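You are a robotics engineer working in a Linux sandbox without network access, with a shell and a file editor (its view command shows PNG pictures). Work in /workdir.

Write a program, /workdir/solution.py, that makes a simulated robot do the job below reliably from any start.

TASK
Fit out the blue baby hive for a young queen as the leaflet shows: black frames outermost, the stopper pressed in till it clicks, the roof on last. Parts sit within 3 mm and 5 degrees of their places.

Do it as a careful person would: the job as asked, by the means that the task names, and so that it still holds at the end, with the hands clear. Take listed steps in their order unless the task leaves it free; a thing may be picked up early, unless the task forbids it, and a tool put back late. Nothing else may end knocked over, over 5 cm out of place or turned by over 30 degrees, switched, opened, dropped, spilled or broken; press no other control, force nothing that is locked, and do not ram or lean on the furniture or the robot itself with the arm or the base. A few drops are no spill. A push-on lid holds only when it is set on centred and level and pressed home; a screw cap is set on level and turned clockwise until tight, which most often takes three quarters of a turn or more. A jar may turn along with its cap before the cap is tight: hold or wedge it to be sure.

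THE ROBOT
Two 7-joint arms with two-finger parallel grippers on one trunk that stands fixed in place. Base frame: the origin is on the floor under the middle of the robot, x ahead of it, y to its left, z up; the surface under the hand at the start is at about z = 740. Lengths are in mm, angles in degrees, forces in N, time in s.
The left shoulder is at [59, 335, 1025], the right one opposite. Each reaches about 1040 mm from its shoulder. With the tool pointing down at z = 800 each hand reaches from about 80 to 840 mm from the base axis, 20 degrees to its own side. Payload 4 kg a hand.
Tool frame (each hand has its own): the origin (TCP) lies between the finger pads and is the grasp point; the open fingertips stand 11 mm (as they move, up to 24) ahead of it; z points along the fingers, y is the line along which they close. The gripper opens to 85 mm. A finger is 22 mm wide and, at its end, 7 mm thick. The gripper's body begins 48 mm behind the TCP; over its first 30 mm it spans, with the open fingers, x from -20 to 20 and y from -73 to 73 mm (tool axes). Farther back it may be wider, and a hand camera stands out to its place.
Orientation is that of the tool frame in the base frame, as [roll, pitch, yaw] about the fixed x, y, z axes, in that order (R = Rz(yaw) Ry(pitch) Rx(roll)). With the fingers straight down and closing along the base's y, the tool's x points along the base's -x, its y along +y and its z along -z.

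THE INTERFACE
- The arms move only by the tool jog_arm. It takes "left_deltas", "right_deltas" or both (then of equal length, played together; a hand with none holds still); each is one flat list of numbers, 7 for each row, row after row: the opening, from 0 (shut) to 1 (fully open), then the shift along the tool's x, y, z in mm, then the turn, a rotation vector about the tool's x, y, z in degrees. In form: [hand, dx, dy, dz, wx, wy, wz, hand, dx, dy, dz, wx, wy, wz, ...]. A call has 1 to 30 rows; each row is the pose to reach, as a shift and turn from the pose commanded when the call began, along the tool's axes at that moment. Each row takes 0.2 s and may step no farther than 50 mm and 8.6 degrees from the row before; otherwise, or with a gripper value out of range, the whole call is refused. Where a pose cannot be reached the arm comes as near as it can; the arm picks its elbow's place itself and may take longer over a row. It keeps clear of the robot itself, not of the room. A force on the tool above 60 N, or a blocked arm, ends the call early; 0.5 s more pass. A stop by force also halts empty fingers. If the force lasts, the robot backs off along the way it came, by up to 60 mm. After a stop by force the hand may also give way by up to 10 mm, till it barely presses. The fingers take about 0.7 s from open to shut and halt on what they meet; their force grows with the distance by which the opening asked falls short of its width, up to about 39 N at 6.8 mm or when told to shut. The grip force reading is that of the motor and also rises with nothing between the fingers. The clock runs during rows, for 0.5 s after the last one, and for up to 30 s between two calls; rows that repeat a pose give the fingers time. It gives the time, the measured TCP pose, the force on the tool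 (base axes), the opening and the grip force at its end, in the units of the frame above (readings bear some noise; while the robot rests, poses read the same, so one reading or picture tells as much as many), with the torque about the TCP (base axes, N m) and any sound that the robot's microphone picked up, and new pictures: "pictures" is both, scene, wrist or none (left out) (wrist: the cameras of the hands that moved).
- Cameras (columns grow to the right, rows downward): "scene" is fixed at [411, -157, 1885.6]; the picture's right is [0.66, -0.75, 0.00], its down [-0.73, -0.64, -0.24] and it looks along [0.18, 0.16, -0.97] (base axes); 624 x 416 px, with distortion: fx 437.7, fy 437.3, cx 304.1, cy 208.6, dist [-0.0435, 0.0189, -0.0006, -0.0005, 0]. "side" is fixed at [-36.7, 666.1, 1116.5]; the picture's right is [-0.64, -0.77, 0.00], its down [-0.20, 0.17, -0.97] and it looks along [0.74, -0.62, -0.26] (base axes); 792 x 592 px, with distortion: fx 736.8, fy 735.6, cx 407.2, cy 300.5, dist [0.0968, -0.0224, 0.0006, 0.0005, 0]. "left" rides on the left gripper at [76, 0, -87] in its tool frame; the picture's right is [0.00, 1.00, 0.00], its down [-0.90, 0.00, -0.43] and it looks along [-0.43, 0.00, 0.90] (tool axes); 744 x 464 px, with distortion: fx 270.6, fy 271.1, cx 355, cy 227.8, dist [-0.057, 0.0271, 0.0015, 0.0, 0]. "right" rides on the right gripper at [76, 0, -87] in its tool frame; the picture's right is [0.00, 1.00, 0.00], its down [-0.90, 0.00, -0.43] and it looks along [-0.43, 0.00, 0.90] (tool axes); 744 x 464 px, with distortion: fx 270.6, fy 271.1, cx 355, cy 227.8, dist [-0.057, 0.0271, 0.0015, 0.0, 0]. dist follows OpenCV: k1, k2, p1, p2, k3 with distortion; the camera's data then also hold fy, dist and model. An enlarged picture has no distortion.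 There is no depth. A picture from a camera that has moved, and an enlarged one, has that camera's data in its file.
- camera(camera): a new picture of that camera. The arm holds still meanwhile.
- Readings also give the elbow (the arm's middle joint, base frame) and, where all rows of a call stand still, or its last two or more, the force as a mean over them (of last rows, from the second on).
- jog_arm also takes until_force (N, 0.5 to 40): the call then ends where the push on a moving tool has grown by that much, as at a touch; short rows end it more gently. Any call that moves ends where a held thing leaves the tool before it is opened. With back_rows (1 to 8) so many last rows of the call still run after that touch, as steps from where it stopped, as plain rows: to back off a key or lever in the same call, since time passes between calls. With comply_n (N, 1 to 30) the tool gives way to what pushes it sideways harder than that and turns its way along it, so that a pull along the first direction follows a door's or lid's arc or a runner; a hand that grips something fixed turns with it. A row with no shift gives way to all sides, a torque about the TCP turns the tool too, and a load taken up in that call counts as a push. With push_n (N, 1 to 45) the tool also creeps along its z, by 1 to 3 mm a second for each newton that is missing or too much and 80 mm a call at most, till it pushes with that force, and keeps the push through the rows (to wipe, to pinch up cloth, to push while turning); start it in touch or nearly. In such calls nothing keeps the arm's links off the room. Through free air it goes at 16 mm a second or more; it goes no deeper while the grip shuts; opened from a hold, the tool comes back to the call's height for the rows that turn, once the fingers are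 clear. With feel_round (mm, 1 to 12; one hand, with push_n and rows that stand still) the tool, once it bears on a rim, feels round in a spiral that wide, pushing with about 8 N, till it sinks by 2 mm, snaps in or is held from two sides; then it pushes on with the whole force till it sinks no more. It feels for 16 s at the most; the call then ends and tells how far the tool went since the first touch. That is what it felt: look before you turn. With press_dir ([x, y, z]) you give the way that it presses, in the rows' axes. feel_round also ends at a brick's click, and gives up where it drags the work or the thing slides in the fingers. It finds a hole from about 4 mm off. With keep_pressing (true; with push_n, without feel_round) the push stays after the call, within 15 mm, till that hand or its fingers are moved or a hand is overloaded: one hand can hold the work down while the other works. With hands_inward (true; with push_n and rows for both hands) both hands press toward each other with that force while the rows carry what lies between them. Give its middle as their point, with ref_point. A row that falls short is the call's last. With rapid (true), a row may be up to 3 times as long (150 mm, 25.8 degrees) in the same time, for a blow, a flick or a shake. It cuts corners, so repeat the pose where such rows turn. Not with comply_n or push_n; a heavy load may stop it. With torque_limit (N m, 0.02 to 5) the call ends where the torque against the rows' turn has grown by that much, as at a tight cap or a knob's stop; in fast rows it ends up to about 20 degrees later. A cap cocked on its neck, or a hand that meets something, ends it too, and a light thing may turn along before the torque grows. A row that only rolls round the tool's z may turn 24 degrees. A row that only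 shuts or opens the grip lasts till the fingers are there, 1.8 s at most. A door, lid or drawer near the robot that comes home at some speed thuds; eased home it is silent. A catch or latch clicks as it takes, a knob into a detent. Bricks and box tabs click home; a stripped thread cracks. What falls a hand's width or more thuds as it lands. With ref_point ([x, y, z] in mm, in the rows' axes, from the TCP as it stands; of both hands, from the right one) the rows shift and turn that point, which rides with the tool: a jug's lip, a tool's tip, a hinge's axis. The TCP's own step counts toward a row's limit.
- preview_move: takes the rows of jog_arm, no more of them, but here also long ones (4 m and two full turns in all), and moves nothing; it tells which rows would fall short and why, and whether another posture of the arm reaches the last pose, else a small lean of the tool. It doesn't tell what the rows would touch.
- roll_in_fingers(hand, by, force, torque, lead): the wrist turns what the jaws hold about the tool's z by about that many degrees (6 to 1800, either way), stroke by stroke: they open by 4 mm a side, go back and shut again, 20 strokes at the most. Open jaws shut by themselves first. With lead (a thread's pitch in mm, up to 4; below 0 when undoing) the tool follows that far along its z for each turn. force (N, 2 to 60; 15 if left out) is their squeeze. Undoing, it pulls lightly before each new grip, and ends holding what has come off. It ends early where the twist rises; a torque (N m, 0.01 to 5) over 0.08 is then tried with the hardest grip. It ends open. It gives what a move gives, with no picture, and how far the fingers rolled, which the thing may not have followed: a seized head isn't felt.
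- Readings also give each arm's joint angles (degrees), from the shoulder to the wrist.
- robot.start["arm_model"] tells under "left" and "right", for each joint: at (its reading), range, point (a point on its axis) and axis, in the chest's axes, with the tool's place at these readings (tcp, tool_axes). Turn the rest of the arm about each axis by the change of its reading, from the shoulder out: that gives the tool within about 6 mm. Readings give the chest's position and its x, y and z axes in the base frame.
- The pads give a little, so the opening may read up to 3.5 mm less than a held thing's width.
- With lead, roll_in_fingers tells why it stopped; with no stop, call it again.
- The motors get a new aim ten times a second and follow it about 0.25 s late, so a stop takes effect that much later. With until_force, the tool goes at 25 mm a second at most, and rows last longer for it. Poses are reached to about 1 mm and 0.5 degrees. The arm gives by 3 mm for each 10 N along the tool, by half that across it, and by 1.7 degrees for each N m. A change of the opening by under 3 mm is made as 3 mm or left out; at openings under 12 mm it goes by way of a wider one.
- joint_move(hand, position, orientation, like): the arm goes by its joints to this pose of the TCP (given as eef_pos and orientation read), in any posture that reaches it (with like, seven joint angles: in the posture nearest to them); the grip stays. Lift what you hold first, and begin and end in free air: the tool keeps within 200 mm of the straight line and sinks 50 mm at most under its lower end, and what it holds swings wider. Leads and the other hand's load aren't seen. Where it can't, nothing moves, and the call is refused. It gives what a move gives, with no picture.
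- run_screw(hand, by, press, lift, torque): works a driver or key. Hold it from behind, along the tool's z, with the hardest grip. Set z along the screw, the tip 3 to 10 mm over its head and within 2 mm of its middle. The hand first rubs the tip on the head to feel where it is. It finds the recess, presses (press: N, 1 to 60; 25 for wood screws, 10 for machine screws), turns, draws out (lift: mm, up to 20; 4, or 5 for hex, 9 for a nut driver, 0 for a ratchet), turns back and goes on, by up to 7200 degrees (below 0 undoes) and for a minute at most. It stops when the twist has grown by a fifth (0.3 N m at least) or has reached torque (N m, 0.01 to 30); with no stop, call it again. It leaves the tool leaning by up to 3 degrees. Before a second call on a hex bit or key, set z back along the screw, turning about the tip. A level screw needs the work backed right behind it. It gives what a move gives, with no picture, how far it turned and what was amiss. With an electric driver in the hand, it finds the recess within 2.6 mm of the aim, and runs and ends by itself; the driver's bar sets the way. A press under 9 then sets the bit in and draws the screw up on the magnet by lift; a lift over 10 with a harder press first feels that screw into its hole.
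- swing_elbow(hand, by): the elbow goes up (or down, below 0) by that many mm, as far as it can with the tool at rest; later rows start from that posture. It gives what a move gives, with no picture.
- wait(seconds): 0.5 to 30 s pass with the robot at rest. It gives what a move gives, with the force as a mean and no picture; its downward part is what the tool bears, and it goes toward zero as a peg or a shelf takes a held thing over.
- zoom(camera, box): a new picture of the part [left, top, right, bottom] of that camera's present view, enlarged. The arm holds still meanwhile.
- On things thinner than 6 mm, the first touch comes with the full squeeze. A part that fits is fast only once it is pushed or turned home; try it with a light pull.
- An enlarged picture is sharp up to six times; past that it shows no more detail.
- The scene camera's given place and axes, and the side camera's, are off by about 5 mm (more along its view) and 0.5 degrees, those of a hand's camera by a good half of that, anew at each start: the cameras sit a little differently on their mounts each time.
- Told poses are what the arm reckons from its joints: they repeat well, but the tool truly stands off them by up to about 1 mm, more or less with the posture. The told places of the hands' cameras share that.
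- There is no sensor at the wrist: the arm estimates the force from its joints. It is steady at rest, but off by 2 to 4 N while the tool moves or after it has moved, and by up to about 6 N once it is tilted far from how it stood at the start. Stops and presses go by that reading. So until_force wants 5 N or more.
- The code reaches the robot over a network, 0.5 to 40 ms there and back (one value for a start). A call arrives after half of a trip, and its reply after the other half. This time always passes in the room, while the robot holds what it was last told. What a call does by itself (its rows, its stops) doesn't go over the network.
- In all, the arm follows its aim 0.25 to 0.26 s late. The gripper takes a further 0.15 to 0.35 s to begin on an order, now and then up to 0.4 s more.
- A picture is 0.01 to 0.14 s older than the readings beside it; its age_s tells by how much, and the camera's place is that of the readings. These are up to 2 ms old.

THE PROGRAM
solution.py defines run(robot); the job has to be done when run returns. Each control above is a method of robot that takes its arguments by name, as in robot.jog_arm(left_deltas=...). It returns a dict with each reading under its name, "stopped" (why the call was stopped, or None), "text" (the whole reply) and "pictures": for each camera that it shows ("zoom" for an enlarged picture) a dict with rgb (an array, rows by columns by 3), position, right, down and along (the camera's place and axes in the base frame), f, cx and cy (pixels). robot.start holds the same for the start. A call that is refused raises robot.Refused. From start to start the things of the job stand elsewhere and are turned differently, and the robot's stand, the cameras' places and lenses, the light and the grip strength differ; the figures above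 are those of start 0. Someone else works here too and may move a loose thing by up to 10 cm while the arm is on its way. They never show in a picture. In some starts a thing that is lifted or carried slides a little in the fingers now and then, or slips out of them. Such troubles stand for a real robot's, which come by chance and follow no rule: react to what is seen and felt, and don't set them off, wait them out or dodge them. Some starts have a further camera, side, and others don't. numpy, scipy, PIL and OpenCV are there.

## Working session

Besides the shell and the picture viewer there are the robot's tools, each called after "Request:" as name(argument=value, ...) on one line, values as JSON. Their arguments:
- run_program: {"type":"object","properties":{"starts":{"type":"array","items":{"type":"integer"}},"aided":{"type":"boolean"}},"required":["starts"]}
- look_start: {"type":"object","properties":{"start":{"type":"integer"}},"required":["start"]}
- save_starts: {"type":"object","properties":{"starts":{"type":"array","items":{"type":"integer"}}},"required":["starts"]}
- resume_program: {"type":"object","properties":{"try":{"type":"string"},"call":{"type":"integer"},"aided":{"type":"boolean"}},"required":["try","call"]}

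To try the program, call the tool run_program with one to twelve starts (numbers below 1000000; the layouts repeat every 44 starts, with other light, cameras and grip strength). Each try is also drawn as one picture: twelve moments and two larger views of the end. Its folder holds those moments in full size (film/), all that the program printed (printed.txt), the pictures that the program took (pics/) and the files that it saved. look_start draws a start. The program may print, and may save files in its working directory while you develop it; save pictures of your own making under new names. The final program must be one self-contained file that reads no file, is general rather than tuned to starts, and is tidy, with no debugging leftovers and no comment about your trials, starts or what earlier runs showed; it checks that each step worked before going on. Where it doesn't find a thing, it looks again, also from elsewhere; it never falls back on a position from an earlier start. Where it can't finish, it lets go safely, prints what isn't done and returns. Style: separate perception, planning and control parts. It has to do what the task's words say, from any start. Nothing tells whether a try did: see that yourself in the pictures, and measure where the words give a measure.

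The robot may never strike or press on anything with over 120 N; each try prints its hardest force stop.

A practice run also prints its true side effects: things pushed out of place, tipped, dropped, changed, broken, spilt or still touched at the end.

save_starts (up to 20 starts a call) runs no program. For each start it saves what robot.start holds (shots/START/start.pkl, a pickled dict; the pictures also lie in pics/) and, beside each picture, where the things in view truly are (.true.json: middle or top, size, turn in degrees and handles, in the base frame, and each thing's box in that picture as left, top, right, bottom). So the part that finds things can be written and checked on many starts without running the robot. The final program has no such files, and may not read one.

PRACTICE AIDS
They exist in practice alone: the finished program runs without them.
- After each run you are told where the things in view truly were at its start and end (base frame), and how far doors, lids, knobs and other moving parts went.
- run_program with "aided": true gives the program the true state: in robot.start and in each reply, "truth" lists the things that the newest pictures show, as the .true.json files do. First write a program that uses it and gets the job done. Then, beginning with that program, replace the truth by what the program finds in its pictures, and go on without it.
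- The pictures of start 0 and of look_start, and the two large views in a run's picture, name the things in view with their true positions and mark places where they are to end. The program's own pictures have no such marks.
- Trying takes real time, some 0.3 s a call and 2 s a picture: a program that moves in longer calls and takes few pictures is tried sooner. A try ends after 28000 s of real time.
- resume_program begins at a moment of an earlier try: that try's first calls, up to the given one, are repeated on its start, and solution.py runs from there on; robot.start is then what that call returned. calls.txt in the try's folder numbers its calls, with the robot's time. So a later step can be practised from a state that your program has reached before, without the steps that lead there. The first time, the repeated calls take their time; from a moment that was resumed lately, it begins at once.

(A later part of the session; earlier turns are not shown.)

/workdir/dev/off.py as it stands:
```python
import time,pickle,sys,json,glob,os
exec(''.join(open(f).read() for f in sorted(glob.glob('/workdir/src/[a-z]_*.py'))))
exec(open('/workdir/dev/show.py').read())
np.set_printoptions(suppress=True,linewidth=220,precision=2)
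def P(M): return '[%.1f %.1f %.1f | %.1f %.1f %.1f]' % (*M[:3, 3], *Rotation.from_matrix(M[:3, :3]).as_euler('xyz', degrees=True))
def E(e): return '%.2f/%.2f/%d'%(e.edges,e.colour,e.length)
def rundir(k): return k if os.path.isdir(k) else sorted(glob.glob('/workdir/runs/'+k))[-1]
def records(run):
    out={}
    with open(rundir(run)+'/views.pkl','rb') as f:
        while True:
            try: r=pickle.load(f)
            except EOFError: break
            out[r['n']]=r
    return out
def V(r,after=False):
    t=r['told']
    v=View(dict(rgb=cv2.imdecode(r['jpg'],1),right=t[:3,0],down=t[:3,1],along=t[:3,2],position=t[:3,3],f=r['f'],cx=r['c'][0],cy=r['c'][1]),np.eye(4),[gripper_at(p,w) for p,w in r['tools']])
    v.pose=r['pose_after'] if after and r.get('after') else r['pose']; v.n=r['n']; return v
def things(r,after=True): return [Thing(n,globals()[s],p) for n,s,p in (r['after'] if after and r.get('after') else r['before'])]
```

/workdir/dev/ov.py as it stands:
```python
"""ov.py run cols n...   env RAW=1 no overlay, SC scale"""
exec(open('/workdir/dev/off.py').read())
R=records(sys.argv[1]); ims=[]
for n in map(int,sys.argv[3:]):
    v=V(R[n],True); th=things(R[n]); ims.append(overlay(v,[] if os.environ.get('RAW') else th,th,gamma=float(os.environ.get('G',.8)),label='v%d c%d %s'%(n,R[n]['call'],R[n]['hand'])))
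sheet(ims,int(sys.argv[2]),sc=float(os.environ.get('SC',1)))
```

```bash
cd /workdir; grep -v '^   \.' runs/009_start1/log.txt | cut -c1-230 | head -70; grep -A60 '====== fondant' runs/009_start1/log.txt | cut -c1-250 | head -24
```

```text
c8 v2 search hive [693.7 -6.6 737.8 | 0.5 -0.2 -95.8] 0.82/0.82/8340
c11 v3 confirm hive True [694.0 -3.1 738.7 | 0.3 0.3 -95.9] 0.84/0.99/4620
c14 v4 confirm hive True [693.3 -6.0 737.7 | 0.5 -0.1 -95.8] 0.86/0.84/4212
c17 v5 confirm hive True [693.0 -8.3 739.4 | 0.4 -0.4 -96.0] 0.80/0.96/4676
c20 v6 confirm hive True [694.2 -6.5 738.4 | 0.5 -0.0 -95.8] 0.78/0.88/4932
c20 v6 mount right [-1.05  0.29 -2.62 -0.4  -0.19  0.06] [690.1 -4.9 739.9 | 0.0 -0.0 -95.9]
c26 v8 search roof [764.7 -372.4 747.2 | 0.2 0.2 86.8] 0.84/0.99/4220
c26 v8 search inner cover [608.4 -339.0 747.5 | -0.3 -0.4 -93.1] 0.97/0.98/1911
c26 v8 search stopper [599.9 -490.1 747.6 | -1.3 1.3 0.7] 0.84/0.91/488
c31 v9 confirm hive True [691.0 -1.9 742.1 | 0.2 0.3 -96.0] 0.84/0.73/4816
c34 v10 confirm hive True [689.4 -3.3 743.5 | -0.2 0.3 -96.1] 0.86/0.78/4264
c37 v11 confirm hive True [687.3 -4.2 741.8 | -0.3 0.1 -95.9] 0.82/0.94/4600
c40 v12 confirm hive True [688.3 -3.0 742.7 | -0.2 0.2 -96.1] 0.84/0.88/5028
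c40 v12 mount left [ 0.62 -0.71  3.06  0.18  0.22 -0.09] [690.8 -5.5 740.3 | -0.0 -0.0 -96.0]
c46 v14 search comb board [664.7 297.2 741.2 | -0.1 0.1 -88.5] 0.62/0.71/11036
c46 v14 search black frame [741.1 348.8 758.7 | -0.3 -0.1 -88.5] 0.64/0.75/1908
c46 v14 search black frame [743.1 299.2 758.0 | 0.1 0.1 -88.6] 0.56/0.69/2232
c46 v14 search comb frame [740.4 399.6 758.3 | -0.0 0.4 -88.6] 0.82/1.00/1800
c46 v14 search comb frame [743.9 250.0 758.8 | 0.0 0.8 -88.3] 0.78/1.00/1923
c46 v14 search comb frame [745.8 198.7 758.0 | -0.1 0.0 -88.4] 0.73/0.99/1890
c46 v14 search queen excluder [583.5 339.6 749.0 | -0.1 1.4 -88.6] 0.94/0.73/603
c46 v14 search feeder [581.6 406.8 747.8 | 0.1 0.5 91.5] 0.88/0.94/1530
c46 v14 search fondant block [557.7 183.9 748.6 | 0.1 0.3 91.6] 0.85/1.00/756
c46 v14 search fondant block [627.4 185.7 748.5 | 0.4 0.2 91.2] 0.86/0.97/648
c46 v14 search entrance slide [630.0 268.8 749.4 | 1.7 0.7 -88.5] 0.91/0.98/492
c46 v14 search vent slide [559.1 265.8 749.6 | 0.2 -0.5 -88.1] 0.84/0.77/636
c46 v14 hive plan [690.8 -5.5 740.3 | -0.0 -0.0 -96.0] -> [682.8 -13.5 740.3 | -0.0 -0.0 -96.0]
c49 v15 confirm hive True [690.4 -5.7 740.9 | -0.1 -0.0 -96.0] 0.83/0.75/3836
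c52 v16 confirm hive True [690.5 -5.7 741.0 | -0.1 -0.0 -96.0] 0.84/0.70/3296
c60 v17 confirm hive True [684.0 -14.6 740.8 | -0.1 -0.1 -95.7] 0.85/0.70/3388
c60 v17 hive plan [684.0 -14.6 740.8 | -0.1 -0.1 -95.7] -> [684.0 -14.6 740.8 | -0.1 -0.1 -95.7]
c60 v17 ====== queen excluder
c65 v18 confirm queen excluder True [583.6 339.5 749.1 | 0.0 1.6 -88.6] 0.96/0.72/255
c68 v19 confirm queen excluder True [583.6 339.3 748.3 | -0.1 1.2 -88.6] 0.98/0.99/216
c77 v21 track [('hive', ['0.89/0.88/2400', '0.82/0.96/3272']), ('queen excluder', ['0.95/0.88/105', '0.84/0.95/543'])] slack [ 0.75 -0.76 -1.15 -0.05  0.06  0.07] 
c77 v21   sense queen excluder [  0.28  -1.1  130.94   0.07   0.5    0.05] hive [684.0 -14.5 740.7 | 0.0 0.0 -95.7] hold [-0.9 -6.5 105.7 | 179.6 -39.9 90.2]
c81 v23 track [('hive', ['0.88/0.94/2464', '0.81/0.96/3104']), ('queen excluder', ['0.95/0.95/108', '0.84/0.93/540'])] slack [ 0.69 -0.52 -1.04 -0.01  0.05  0.08] 
c81 v23   sense queen excluder [ -0.53   0.03 110.89   0.24   0.12   0.02] hive [683.9 -14.3 740.6 | 0.0 0.1 -95.7] hold [-0.8 -6.4 106.1 | 179.5 -39.9 90.3]
c84 v25 track [('hive', ['0.86/0.90/2512', '0.78/0.92/2804']), ('queen excluder', ['0.79/0.73/105', '0.93/0.52/93'])] slack [ 0.74 -0.79 -1.31 -0.02  0.05  0.09] 
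c84 v25   sense queen excluder [ 0.48 -0.67  0.09  0.24 -0.13 -0.02] hive [684.0 -14.4 740.8 | 0.0 0.0 -95.7] hold [-0.9 -6.0 106.0 | 179.8 -39.8 90.2]
c91 v28 track [('hive', ['0.87/0.79/3160', '0.82/0.84/3588', '0.83/0.98/3628']), ('queen excluder', ['0.98/1.00/246', '0.60/0.21/192', '0.99/0.89/213'])] slack [ 0.49 -0.86 -1.23 -0.01  0.07  0.07] 
c91 v28 inspect queen excluder True drop 0.0 [ 1.92 -0.44  0.12  0.27 -0.98 -0.  ]
c91 v28 ====== feeder
c94 v29 confirm feeder True [581.6 407.5 747.8 | -0.2 0.0 -88.5] 0.93/1.00/487
c97 v30 confirm feeder True [581.8 407.1 748.8 | -0.2 0.2 -88.6] 0.90/0.89/635
c106 v32 track [('hive', ['0.86/0.86/2120', '0.82/0.96/2936']), ('feeder', ['0.52/0.60/607', '0.60/0.92/855'])] slack [-0.54 -0.12 -0.57  0.03  0.22  0.01] 
c106 v32   sense feeder [ -3.42   0.69 129.18   0.61   1.65   0.1 ] hive [684.2 -14.0 740.1 | 0.1 0.0 -95.7] hold [1.1 -7.2 111.2 | 177.4 -39.0 91.6]
c110 v34 track [('hive', ['0.84/0.93/2268', '0.82/0.95/3120']), ('feeder', ['0.47/0.62/530', '0.68/0.94/852'])] slack [-0.54  0.04 -0.55  0.04  0.21  0.02] 
c110 v34   sense feeder [  1.25  -0.3  110.32  -0.17  -0.69   0.03] hive [684.1 -14.1 740.0 | 0.1 0.0 -95.7] hold [1.6 -7.1 111.6 | 178.4 -39.0 91.1]
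c113 v36 track [('hive', ['0.86/0.89/2260', '0.82/0.95/3112']), ('feeder', ['0.51/0.61/535', '0.77/0.94/857'])] slack [-0.59 -0.1  -0.24  0.09  0.19  0.02] 
c113 v36   sense feeder [  0.02  -0.31 111.06   0.12   0.06  -0.18] hive [684.3 -13.6 740.1 | 0.1 0.1 -95.7] hold [1.7 -7.2 111.8 | 178.2 -39.0 91.4]
c116 v38 track [('hive', ['0.84/0.86/2496', '0.74/0.94/2668']), ('feeder', ['0.49/0.65/602', '0.73/0.98/602'])] slack [-0.34 -0.74 -0.76  0.01  0.17  0.06] 
c116 v38   sense feeder [-2.14  0.48 54.65  0.34  0.93 -0.04] hive [684.0 -14.5 740.6 | 0.1 0.0 -95.6] hold [1.0 -7.2 112.0 | 177.5 -38.7 91.7]
c119 v40 track [('hive', ['0.86/0.89/2468', '0.73/0.96/2680']), ('feeder', ['0.90/0.87/512', '0.90/0.97/602'])] slack [ 0.32 -0.75 -1.31 -0.    0.1   0.05] 
c119 v40   sense feeder [ 2.13 -2.06 58.74 -0.82 -1.1   0.12] hive [683.9 -16.0 740.6 | 0.1 0.0 -95.6] hold [-0.2 -7.4 109.6 | 179.4 -39.7 90.2]
c122 v42 track [('hive', ['0.86/0.90/2448', '0.73/0.94/2636']), ('feeder', ['0.92/0.88/510', '0.88/0.99/587'])] slack [ 0.32 -0.86 -1.39 -0.02  0.09  0.09] 
c122 v42   sense feeder [ 0.18 -0.2  55.59  0.04  0.08  0.03] hive [683.8 -16.1 740.7 | 0.0 0.0 -95.6] hold [-0.2 -7.2 109.3 | 179.5 -39.7 90.3]
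c125 v44 track [('hive', ['0.84/0.92/2224', '0.76/0.84/2228']), ('feeder', ['0.87/0.87/557', '0.86/0.99/170'])] slack [ 0.36 -0.8  -1.28  0.03  0.06  0.07] 
c125 v44   sense feeder [ 0.37 -0.1  22.28  0.17  0.5   0.18] hive [683.8 -15.9 741.0 | 0.0 0.0 -95.6] hold [-0.8 -6.8 109.4 | 178.9 -39.6 90.5]
c132 v47 track [('hive', ['0.79/0.66/2516', '0.83/0.81/3516', '0.82/0.97/3724']), ('feeder', ['0.92/0.91/635', '0.63/0.89/475', '0.59/0.47/260'])] slack [ 0.58 -0.57 -1.41 -0.01  0.08  0.04] 
c132 v47 inspect feeder False drop 23.0 [-2.63  0.49 -0.16 -0.19 -0.16  0.06]
! inspect failed feeder [-2.63  0.49 -0.16 -0.19 -0.16  0.06]
c132 v47 ====== fondant block
c135 v48 confirm fondant block True [557.6 184.1 750.0 | 0.0 0.6 -88.5] 0.98/1.00/180
c138 v49 confirm fondant block True [557.6 184.1 749.8 | -0.0 0.0 -88.6] 0.89/1.00/220
c147 v50 confirm fondant block True [557.5 185.0 751.2 | 0.1 0.5 -88.3] 0.90/1.00/174
c150 v51 confirm fondant block True [557.5 185.2 750.1 | -0.0 -0.2 -88.4] 0.56/0.94/220
c159 v52 confirm fondant block True [557.4 185.3 750.9 | 0.0 0.4 -88.4] 0.90/1.00/178
c162 v53 confirm fondant block True [557.4 185.4 750.4 | -0.0 0.1 -88.4] 0.55/0.93/220
c171 v54 confirm fondant block True [557.6 185.1 750.5 | 0.0 0.5 -88.4] 0.90/1.00/180
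c132 v47 ====== fondant block
   .c133 jog_a l t229 [552.7, 104.1, 896.1] w 85.2 F [2.0, 2.3, 0.5] q [14, 33, -33, 117, 94, 41, -120]   
   .c134 jog_a l t230 [553.0, 104.0, 896.4] w 85.2 F [2.1, 2.3, 0.5] q [14, 33, -33, 117, 94, 41, -120]   
c135 v48 confirm fondant block True [557.6 184.1 750.0 | 0.0 0.6 -88.5] 0.98/1.00/180
   .c136 jog_a l t231 [550.2, 183.0, 896.9] w 85.2 F [1.7, -2.3, -0.2] q [4, 28, -31, 125, 104, 34, -124]   
   .c137 jog_a l t232 [550.2, 182.6, 896.6] w 85.2 F [1.6, -2.5, -0.2] q [4, 29, -31, 125, 103, 34, -124]   
c138 v49 confirm fondant block True [557.6 184.1 749.8 | -0.0 0.0 -88.6] 0.89/1.00/220
   .c139 jog_a l t234 [550.2, 182.5, 896.6] w 35.2 F [1.6, -2.6, 0.0] q [4, 29, -31, 125, 103, 34, -124]   
   .c140 jog_a l t238 [550.4, 183.5, 834.9] w 35.2 F [0.9, 0.3, -0.1] q [4, 40, -33, 128, 121, 42, -140] {'until_force': 6.0}  
   .c141 jog_a l t239 [550.4, 183.4, 835.2] w 16.8 F [0.7, 0.4, 0.6] q [4, 40, -33, 128, 121, 42, -140]   
   .c142 jog_a l t241 [550.4, 183.4, 835.2] w 34.8 F [1.0, 0.3, -0.1] q [4, 40, -33, 128, 121, 42, -140]   
   .c143 jog_a l t243 [550.3, 183.6, 904.4] w 34.8 F [2.0, 1.6, 0.5] q [3, 28, -32, 125, 102, 33, -122]   
   .c144 jog_a l t245 [550.5, 183.7, 904.6] w 85.2 F [2.0, 1.6, 0.7] q [3, 27, -32, 125, 102, 33, -122]   
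   .c145 jog_a l t246 [553.0, 103.1, 895.5] w 85.2 F [1.9, 3.0, 1.6] q [14, 33, -34, 117, 94, 42, -121]   
   .c146 jog_a l t247 [553.0, 103.5, 895.6] w 85.2 F [1.6, 3.2, 1.7] q [14, 33, -34, 117, 94, 42, -121]   
c147 v50 confirm fondant block True [557.5 185.0 751.2 | 0.1 0.5 -88.3] 0.90/1.00/174
   .c148 jog_a l t249 [550.3, 184.3, 896.1] w 85.2 F [0.5, 0.1, 1.3] q [4, 29, -32, 125, 104, 34, -124]   
   .c149 jog_a l t250 [550.4, 183.9, 896.0] w 85.2 F [0.6, 0.1, 1.2] q [4, 29, -32, 125, 104, 34, -124]   
c150 v51 confirm fondant block True [557.5 185.2 750.1 | -0.0 -0.2 -88.4] 0.56/0.94/220
   .c151 jog_a l t252 [550.3, 183.8, 896.0] w 35.2 F [0.4, 0.1, 1.0] q [4, 29, -32, 125, 104, 34, -124]   
   .c152 jog_a l t255 [550.5, 184.2, 835.2] w 35.2 F [1.2, 1.4, 1.0] q [3, 40, -33, 128, 120, 42, -140] {'until_force': 6.0}  
   .c153 jog_a l t257 [550.5, 184.2, 835.3] w 16.8 F [1.0, 1.4, 1.3] q [3, 40, -33, 128, 120, 42, -139]   
   .c154 jog_a l t258 [550.5, 184.2, 835.3] w 34.8 F [1.2, 1.5, 1.2] q [3, 40, -33, 128, 120, 42, -139]   
   .c155 jog_a l t261 [550.8, 184.3, 904.7] w 34.8 F [0.6, 0.9, 2.0] q [4, 27, -31, 125, 102, 33, -122]   
```

```bash
cd /workdir; awk '/====== queen/,/====== fondant/' runs/009_start1/log.txt | grep '^   \.' | cut -c1-200; python3 dev/ov.py 009_start1 3 20 21 24 31 32 39 43 45 46
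```

```text
   .c61 jog_a r t141 [549.2, -240.5, 953.4] w 85.2 F [-0.4, 1.7, -3.0] q [-58, 52, -47, 121, 99, -38, -20]   
   .c62 jog_a r t142 [549.1, -240.6, 953.6] w 85.2 F [-0.4, 1.5, -3.0] q [-58, 52, -47, 121, 99, -38, -20]   
   .c63 jog_a l t144 [578.0, 256.9, 896.3] w 85.2 F [1.9, 1.5, 1.9] q [-25, 38, -56, 124, 108, 43, -111]   
   .c64 jog_a l t145 [578.5, 256.9, 895.0] w 85.2 F [1.7, 2.0, 2.3] q [-25, 38, -56, 124, 109, 43, -111]   
   .c66 jog_a l t147 [575.9, 336.6, 897.1] w 85.2 F [1.8, -1.0, 1.3] q [-40, 37, -56, 127, 114, 34, -106]   
   .c67 jog_a l t148 [576.0, 336.3, 897.0] w 85.2 F [1.9, -1.0, 1.3] q [-39, 37, -56, 127, 114, 34, -106]   
   .c69 jog_a l t150 [576.0, 336.2, 897.0] w 18.5 F [1.9, -1.0, 1.4] q [-39, 37, -56, 127, 114, 34, -106]   
   .c70 jog_a l t152 [577.2, 336.3, 854.6] w 18.5 F [1.5, 1.0, 1.3] q [-38, 45, -56, 129, 125, 42, -113] {'until_force': 6.0}  
   .c71 jog_a l t154 [576.2, 336.6, 854.4] w 4.0 F [0.3, 2.0, 1.0] q [-38, 45, -56, 129, 125, 42, -113]   
   .c72 jog_a l t156 [576.3, 336.4, 879.0] w 4.0 F [1.8, -0.3, 0.2] q [-39, 41, -57, 128, 119, 38, -109]   
   .c73 jog_a l t162 [668.2, -85.7, 986.9] w 4.0 F [0.8, 1.1, 1.3] q [21, 51, -52, 69, 80, 64, -78]   
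   .c74 jog_a l t163 [668.8, -87.9, 986.9] w 4.0 F [0.3, 0.6, 0.5] q [21, 52, -52, 68, 80, 64, -78]   
   .c75 jog_a l t164 [668.8, -87.9, 987.3] w 4.0 F [0.4, 0.6, 0.4] q [21, 52, -52, 68, 80, 64, -78]   
   .c78 jog_a l t165 [669.7, -87.0, 986.4] w 4.0 F [1.9, 2.6, -1.2] q [20, 52, -52, 69, 80, 63, -78] {'until_force': 6.0}  
   .c79 jog_a l t167 [669.8, -86.6, 967.5] w 4.0 F [1.2, 1.5, 1.9] q [20, 53, -52, 71, 82, 62, -81] {'until_force': 6.0}  
   .c82 jog_a l t173 [669.5, -86.9, 856.8] w 4.0 F [1.5, 0.9, 2.3] q [22, 60, -46, 77, 92, 55, -94] {'until_force': 6.0}  
   .c85 jog_a l t175 [669.7, -87.2, 856.0] w 12.8 F [0.5, -0.2, -0.9] q [22, 60, -46, 77, 92, 55, -94]   
   .c86 jog_a l t177 [670.1, -87.0, 905.8] w 12.8 F [2.9, -0.6, 1.2] q [21, 57, -49, 75, 87, 58, -88]   
   .c87 jog_a l t179 [670.0, -87.0, 905.7] w 85.2 F [2.8, -0.6, 1.1] q [21, 57, -49, 75, 87, 58, -88]   
   .c89 jog_a l t180 [678.0, -7.4, 905.0] w 85.2 F [1.0, 1.0, 1.8] q [10, 52, -49, 86, 90, 52, -90]   
   .c92 jog_a l t184 [577.0, 327.4, 898.0] w 85.2 F [1.5, -0.8, 1.1] q [-36, 34, -50, 127, 117, 28, -111]   
   .c93 jog_a l t185 [577.1, 327.3, 897.9] w 85.2 F [1.4, -0.9, 1.1] q [-36, 34, -50, 127, 117, 28, -111]   
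   .c95 jog_a l t187 [574.9, 407.3, 897.3] w 85.2 F [0.9, 2.1, 0.9] q [-48, 34, -49, 125, 122, 20, -105]   
   .c96 jog_a l t188 [575.0, 407.0, 897.3] w 85.2 F [1.1, 2.1, 1.0] q [-48, 34, -49, 125, 122, 20, -105]   
   .c98 jog_a l t190 [574.9, 407.0, 897.3] w 36.8 F [1.1, 2.1, 1.0] q [-48, 34, -49, 125, 122, 20, -105]   
   .c99 jog_a l t192 [574.9, 406.1, 858.0] w 36.8 F [-0.9, 1.4, 0.2] q [-49, 43, -52, 127, 131, 29, -110] {'until_force': 6.0}  
   .c100 jog_a l t194 [575.0, 406.1, 858.2] w 22.0 F [-0.5, 1.6, 1.0] q [-49, 43, -52, 127, 131, 29, -110]   
   .c101 jog_a l t195 [574.9, 406.1, 882.9] w 22.0 F [1.7, 0.1, 1.4] q [-48, 37, -50, 126, 126, 23, -108]   
   .c102 jog_a l t203 [656.2, -60.3, 989.2] w 22.0 F [2.1, 1.1, 0.5] q [22, 44, -41, 75, 71, 56, -79]   
   .c103 jog_a l t205 [665.8, -113.4, 990.1] w 22.0 F [1.8, 0.7, -1.1] q [28, 50, -41, 64, 71, 60, -75]   
   .c104 jog_a l t206 [665.9, -113.2, 990.3] w 22.0 F [1.7, 0.7, -1.3] q [28, 50, -41, 64, 71, 60, -75]   
   .c107 jog_a l t207 [666.1, -114.1, 991.3] w 22.0 F [0.6, 0.9, 0.1] q [27, 50, -42, 64, 70, 59, -75] {'until_force': 6.0}  
   .c108 jog_a l t209 [666.4, -113.9, 971.9] w 22.0 F [1.1, 1.8, 1.7] q [27, 51, -41, 66, 71, 57, -77] {'until_force': 6.0}  
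   .c111 jog_a l t210 [665.9, -113.9, 972.8] w 22.0 F [1.5, 1.5, 1.4] q [27, 51, -40, 65, 71, 58, -77] {'until_force': 6.0}  
   .c114 jog_a l t213 [666.5, -113.6, 917.1] w 22.0 F [1.8, 1.5, 0.9] q [28, 54, -38, 69, 76, 54, -83] {'until_force': 6.0}  
   .c117 jog_a l t215 [666.2, -114.1, 918.9] w 22.0 F [3.0, 1.5, 1.7] q [27, 54, -39, 69, 75, 54, -83] {'until_force': 6.0}  
   .c120 jog_a l t216 [666.6, -114.6, 915.5] w 22.0 F [1.8, 1.6, 0.8] q [28, 54, -38, 70, 76, 54, -84] {'until_force': 6.0}  
   .c123 jog_a l t219 [666.7, -114.9, 882.6] w 22.0 F [0.6, 1.0, 0.8] q [29, 56, -35, 71, 79, 51, -88] {'until_force': 6.0}  
   .c126 jog_a l t220 [666.8, -115.0, 883.0] w 27.2 F [0.5, 1.2, 1.5] q [29, 56, -35, 71, 79, 51, -88]   
   .c127 jog_a l t222 [666.8, -115.0, 923.5] w 27.2 F [0.1, 1.1, 1.1] q [29, 53, -37, 69, 75, 54, -83]   
   .c128 jog_a l t224 [666.8, -115.1, 922.9] w 85.2 F [0.3, 1.1, 1.6] q [29, 53, -37, 69, 75, 54, -83]   
   .c130 jog_a l t225 [674.8, -35.0, 922.7] w 85.2 F [1.8, 0.6, 0.1] q [20, 48, -37, 81, 78, 47, -86]   
```

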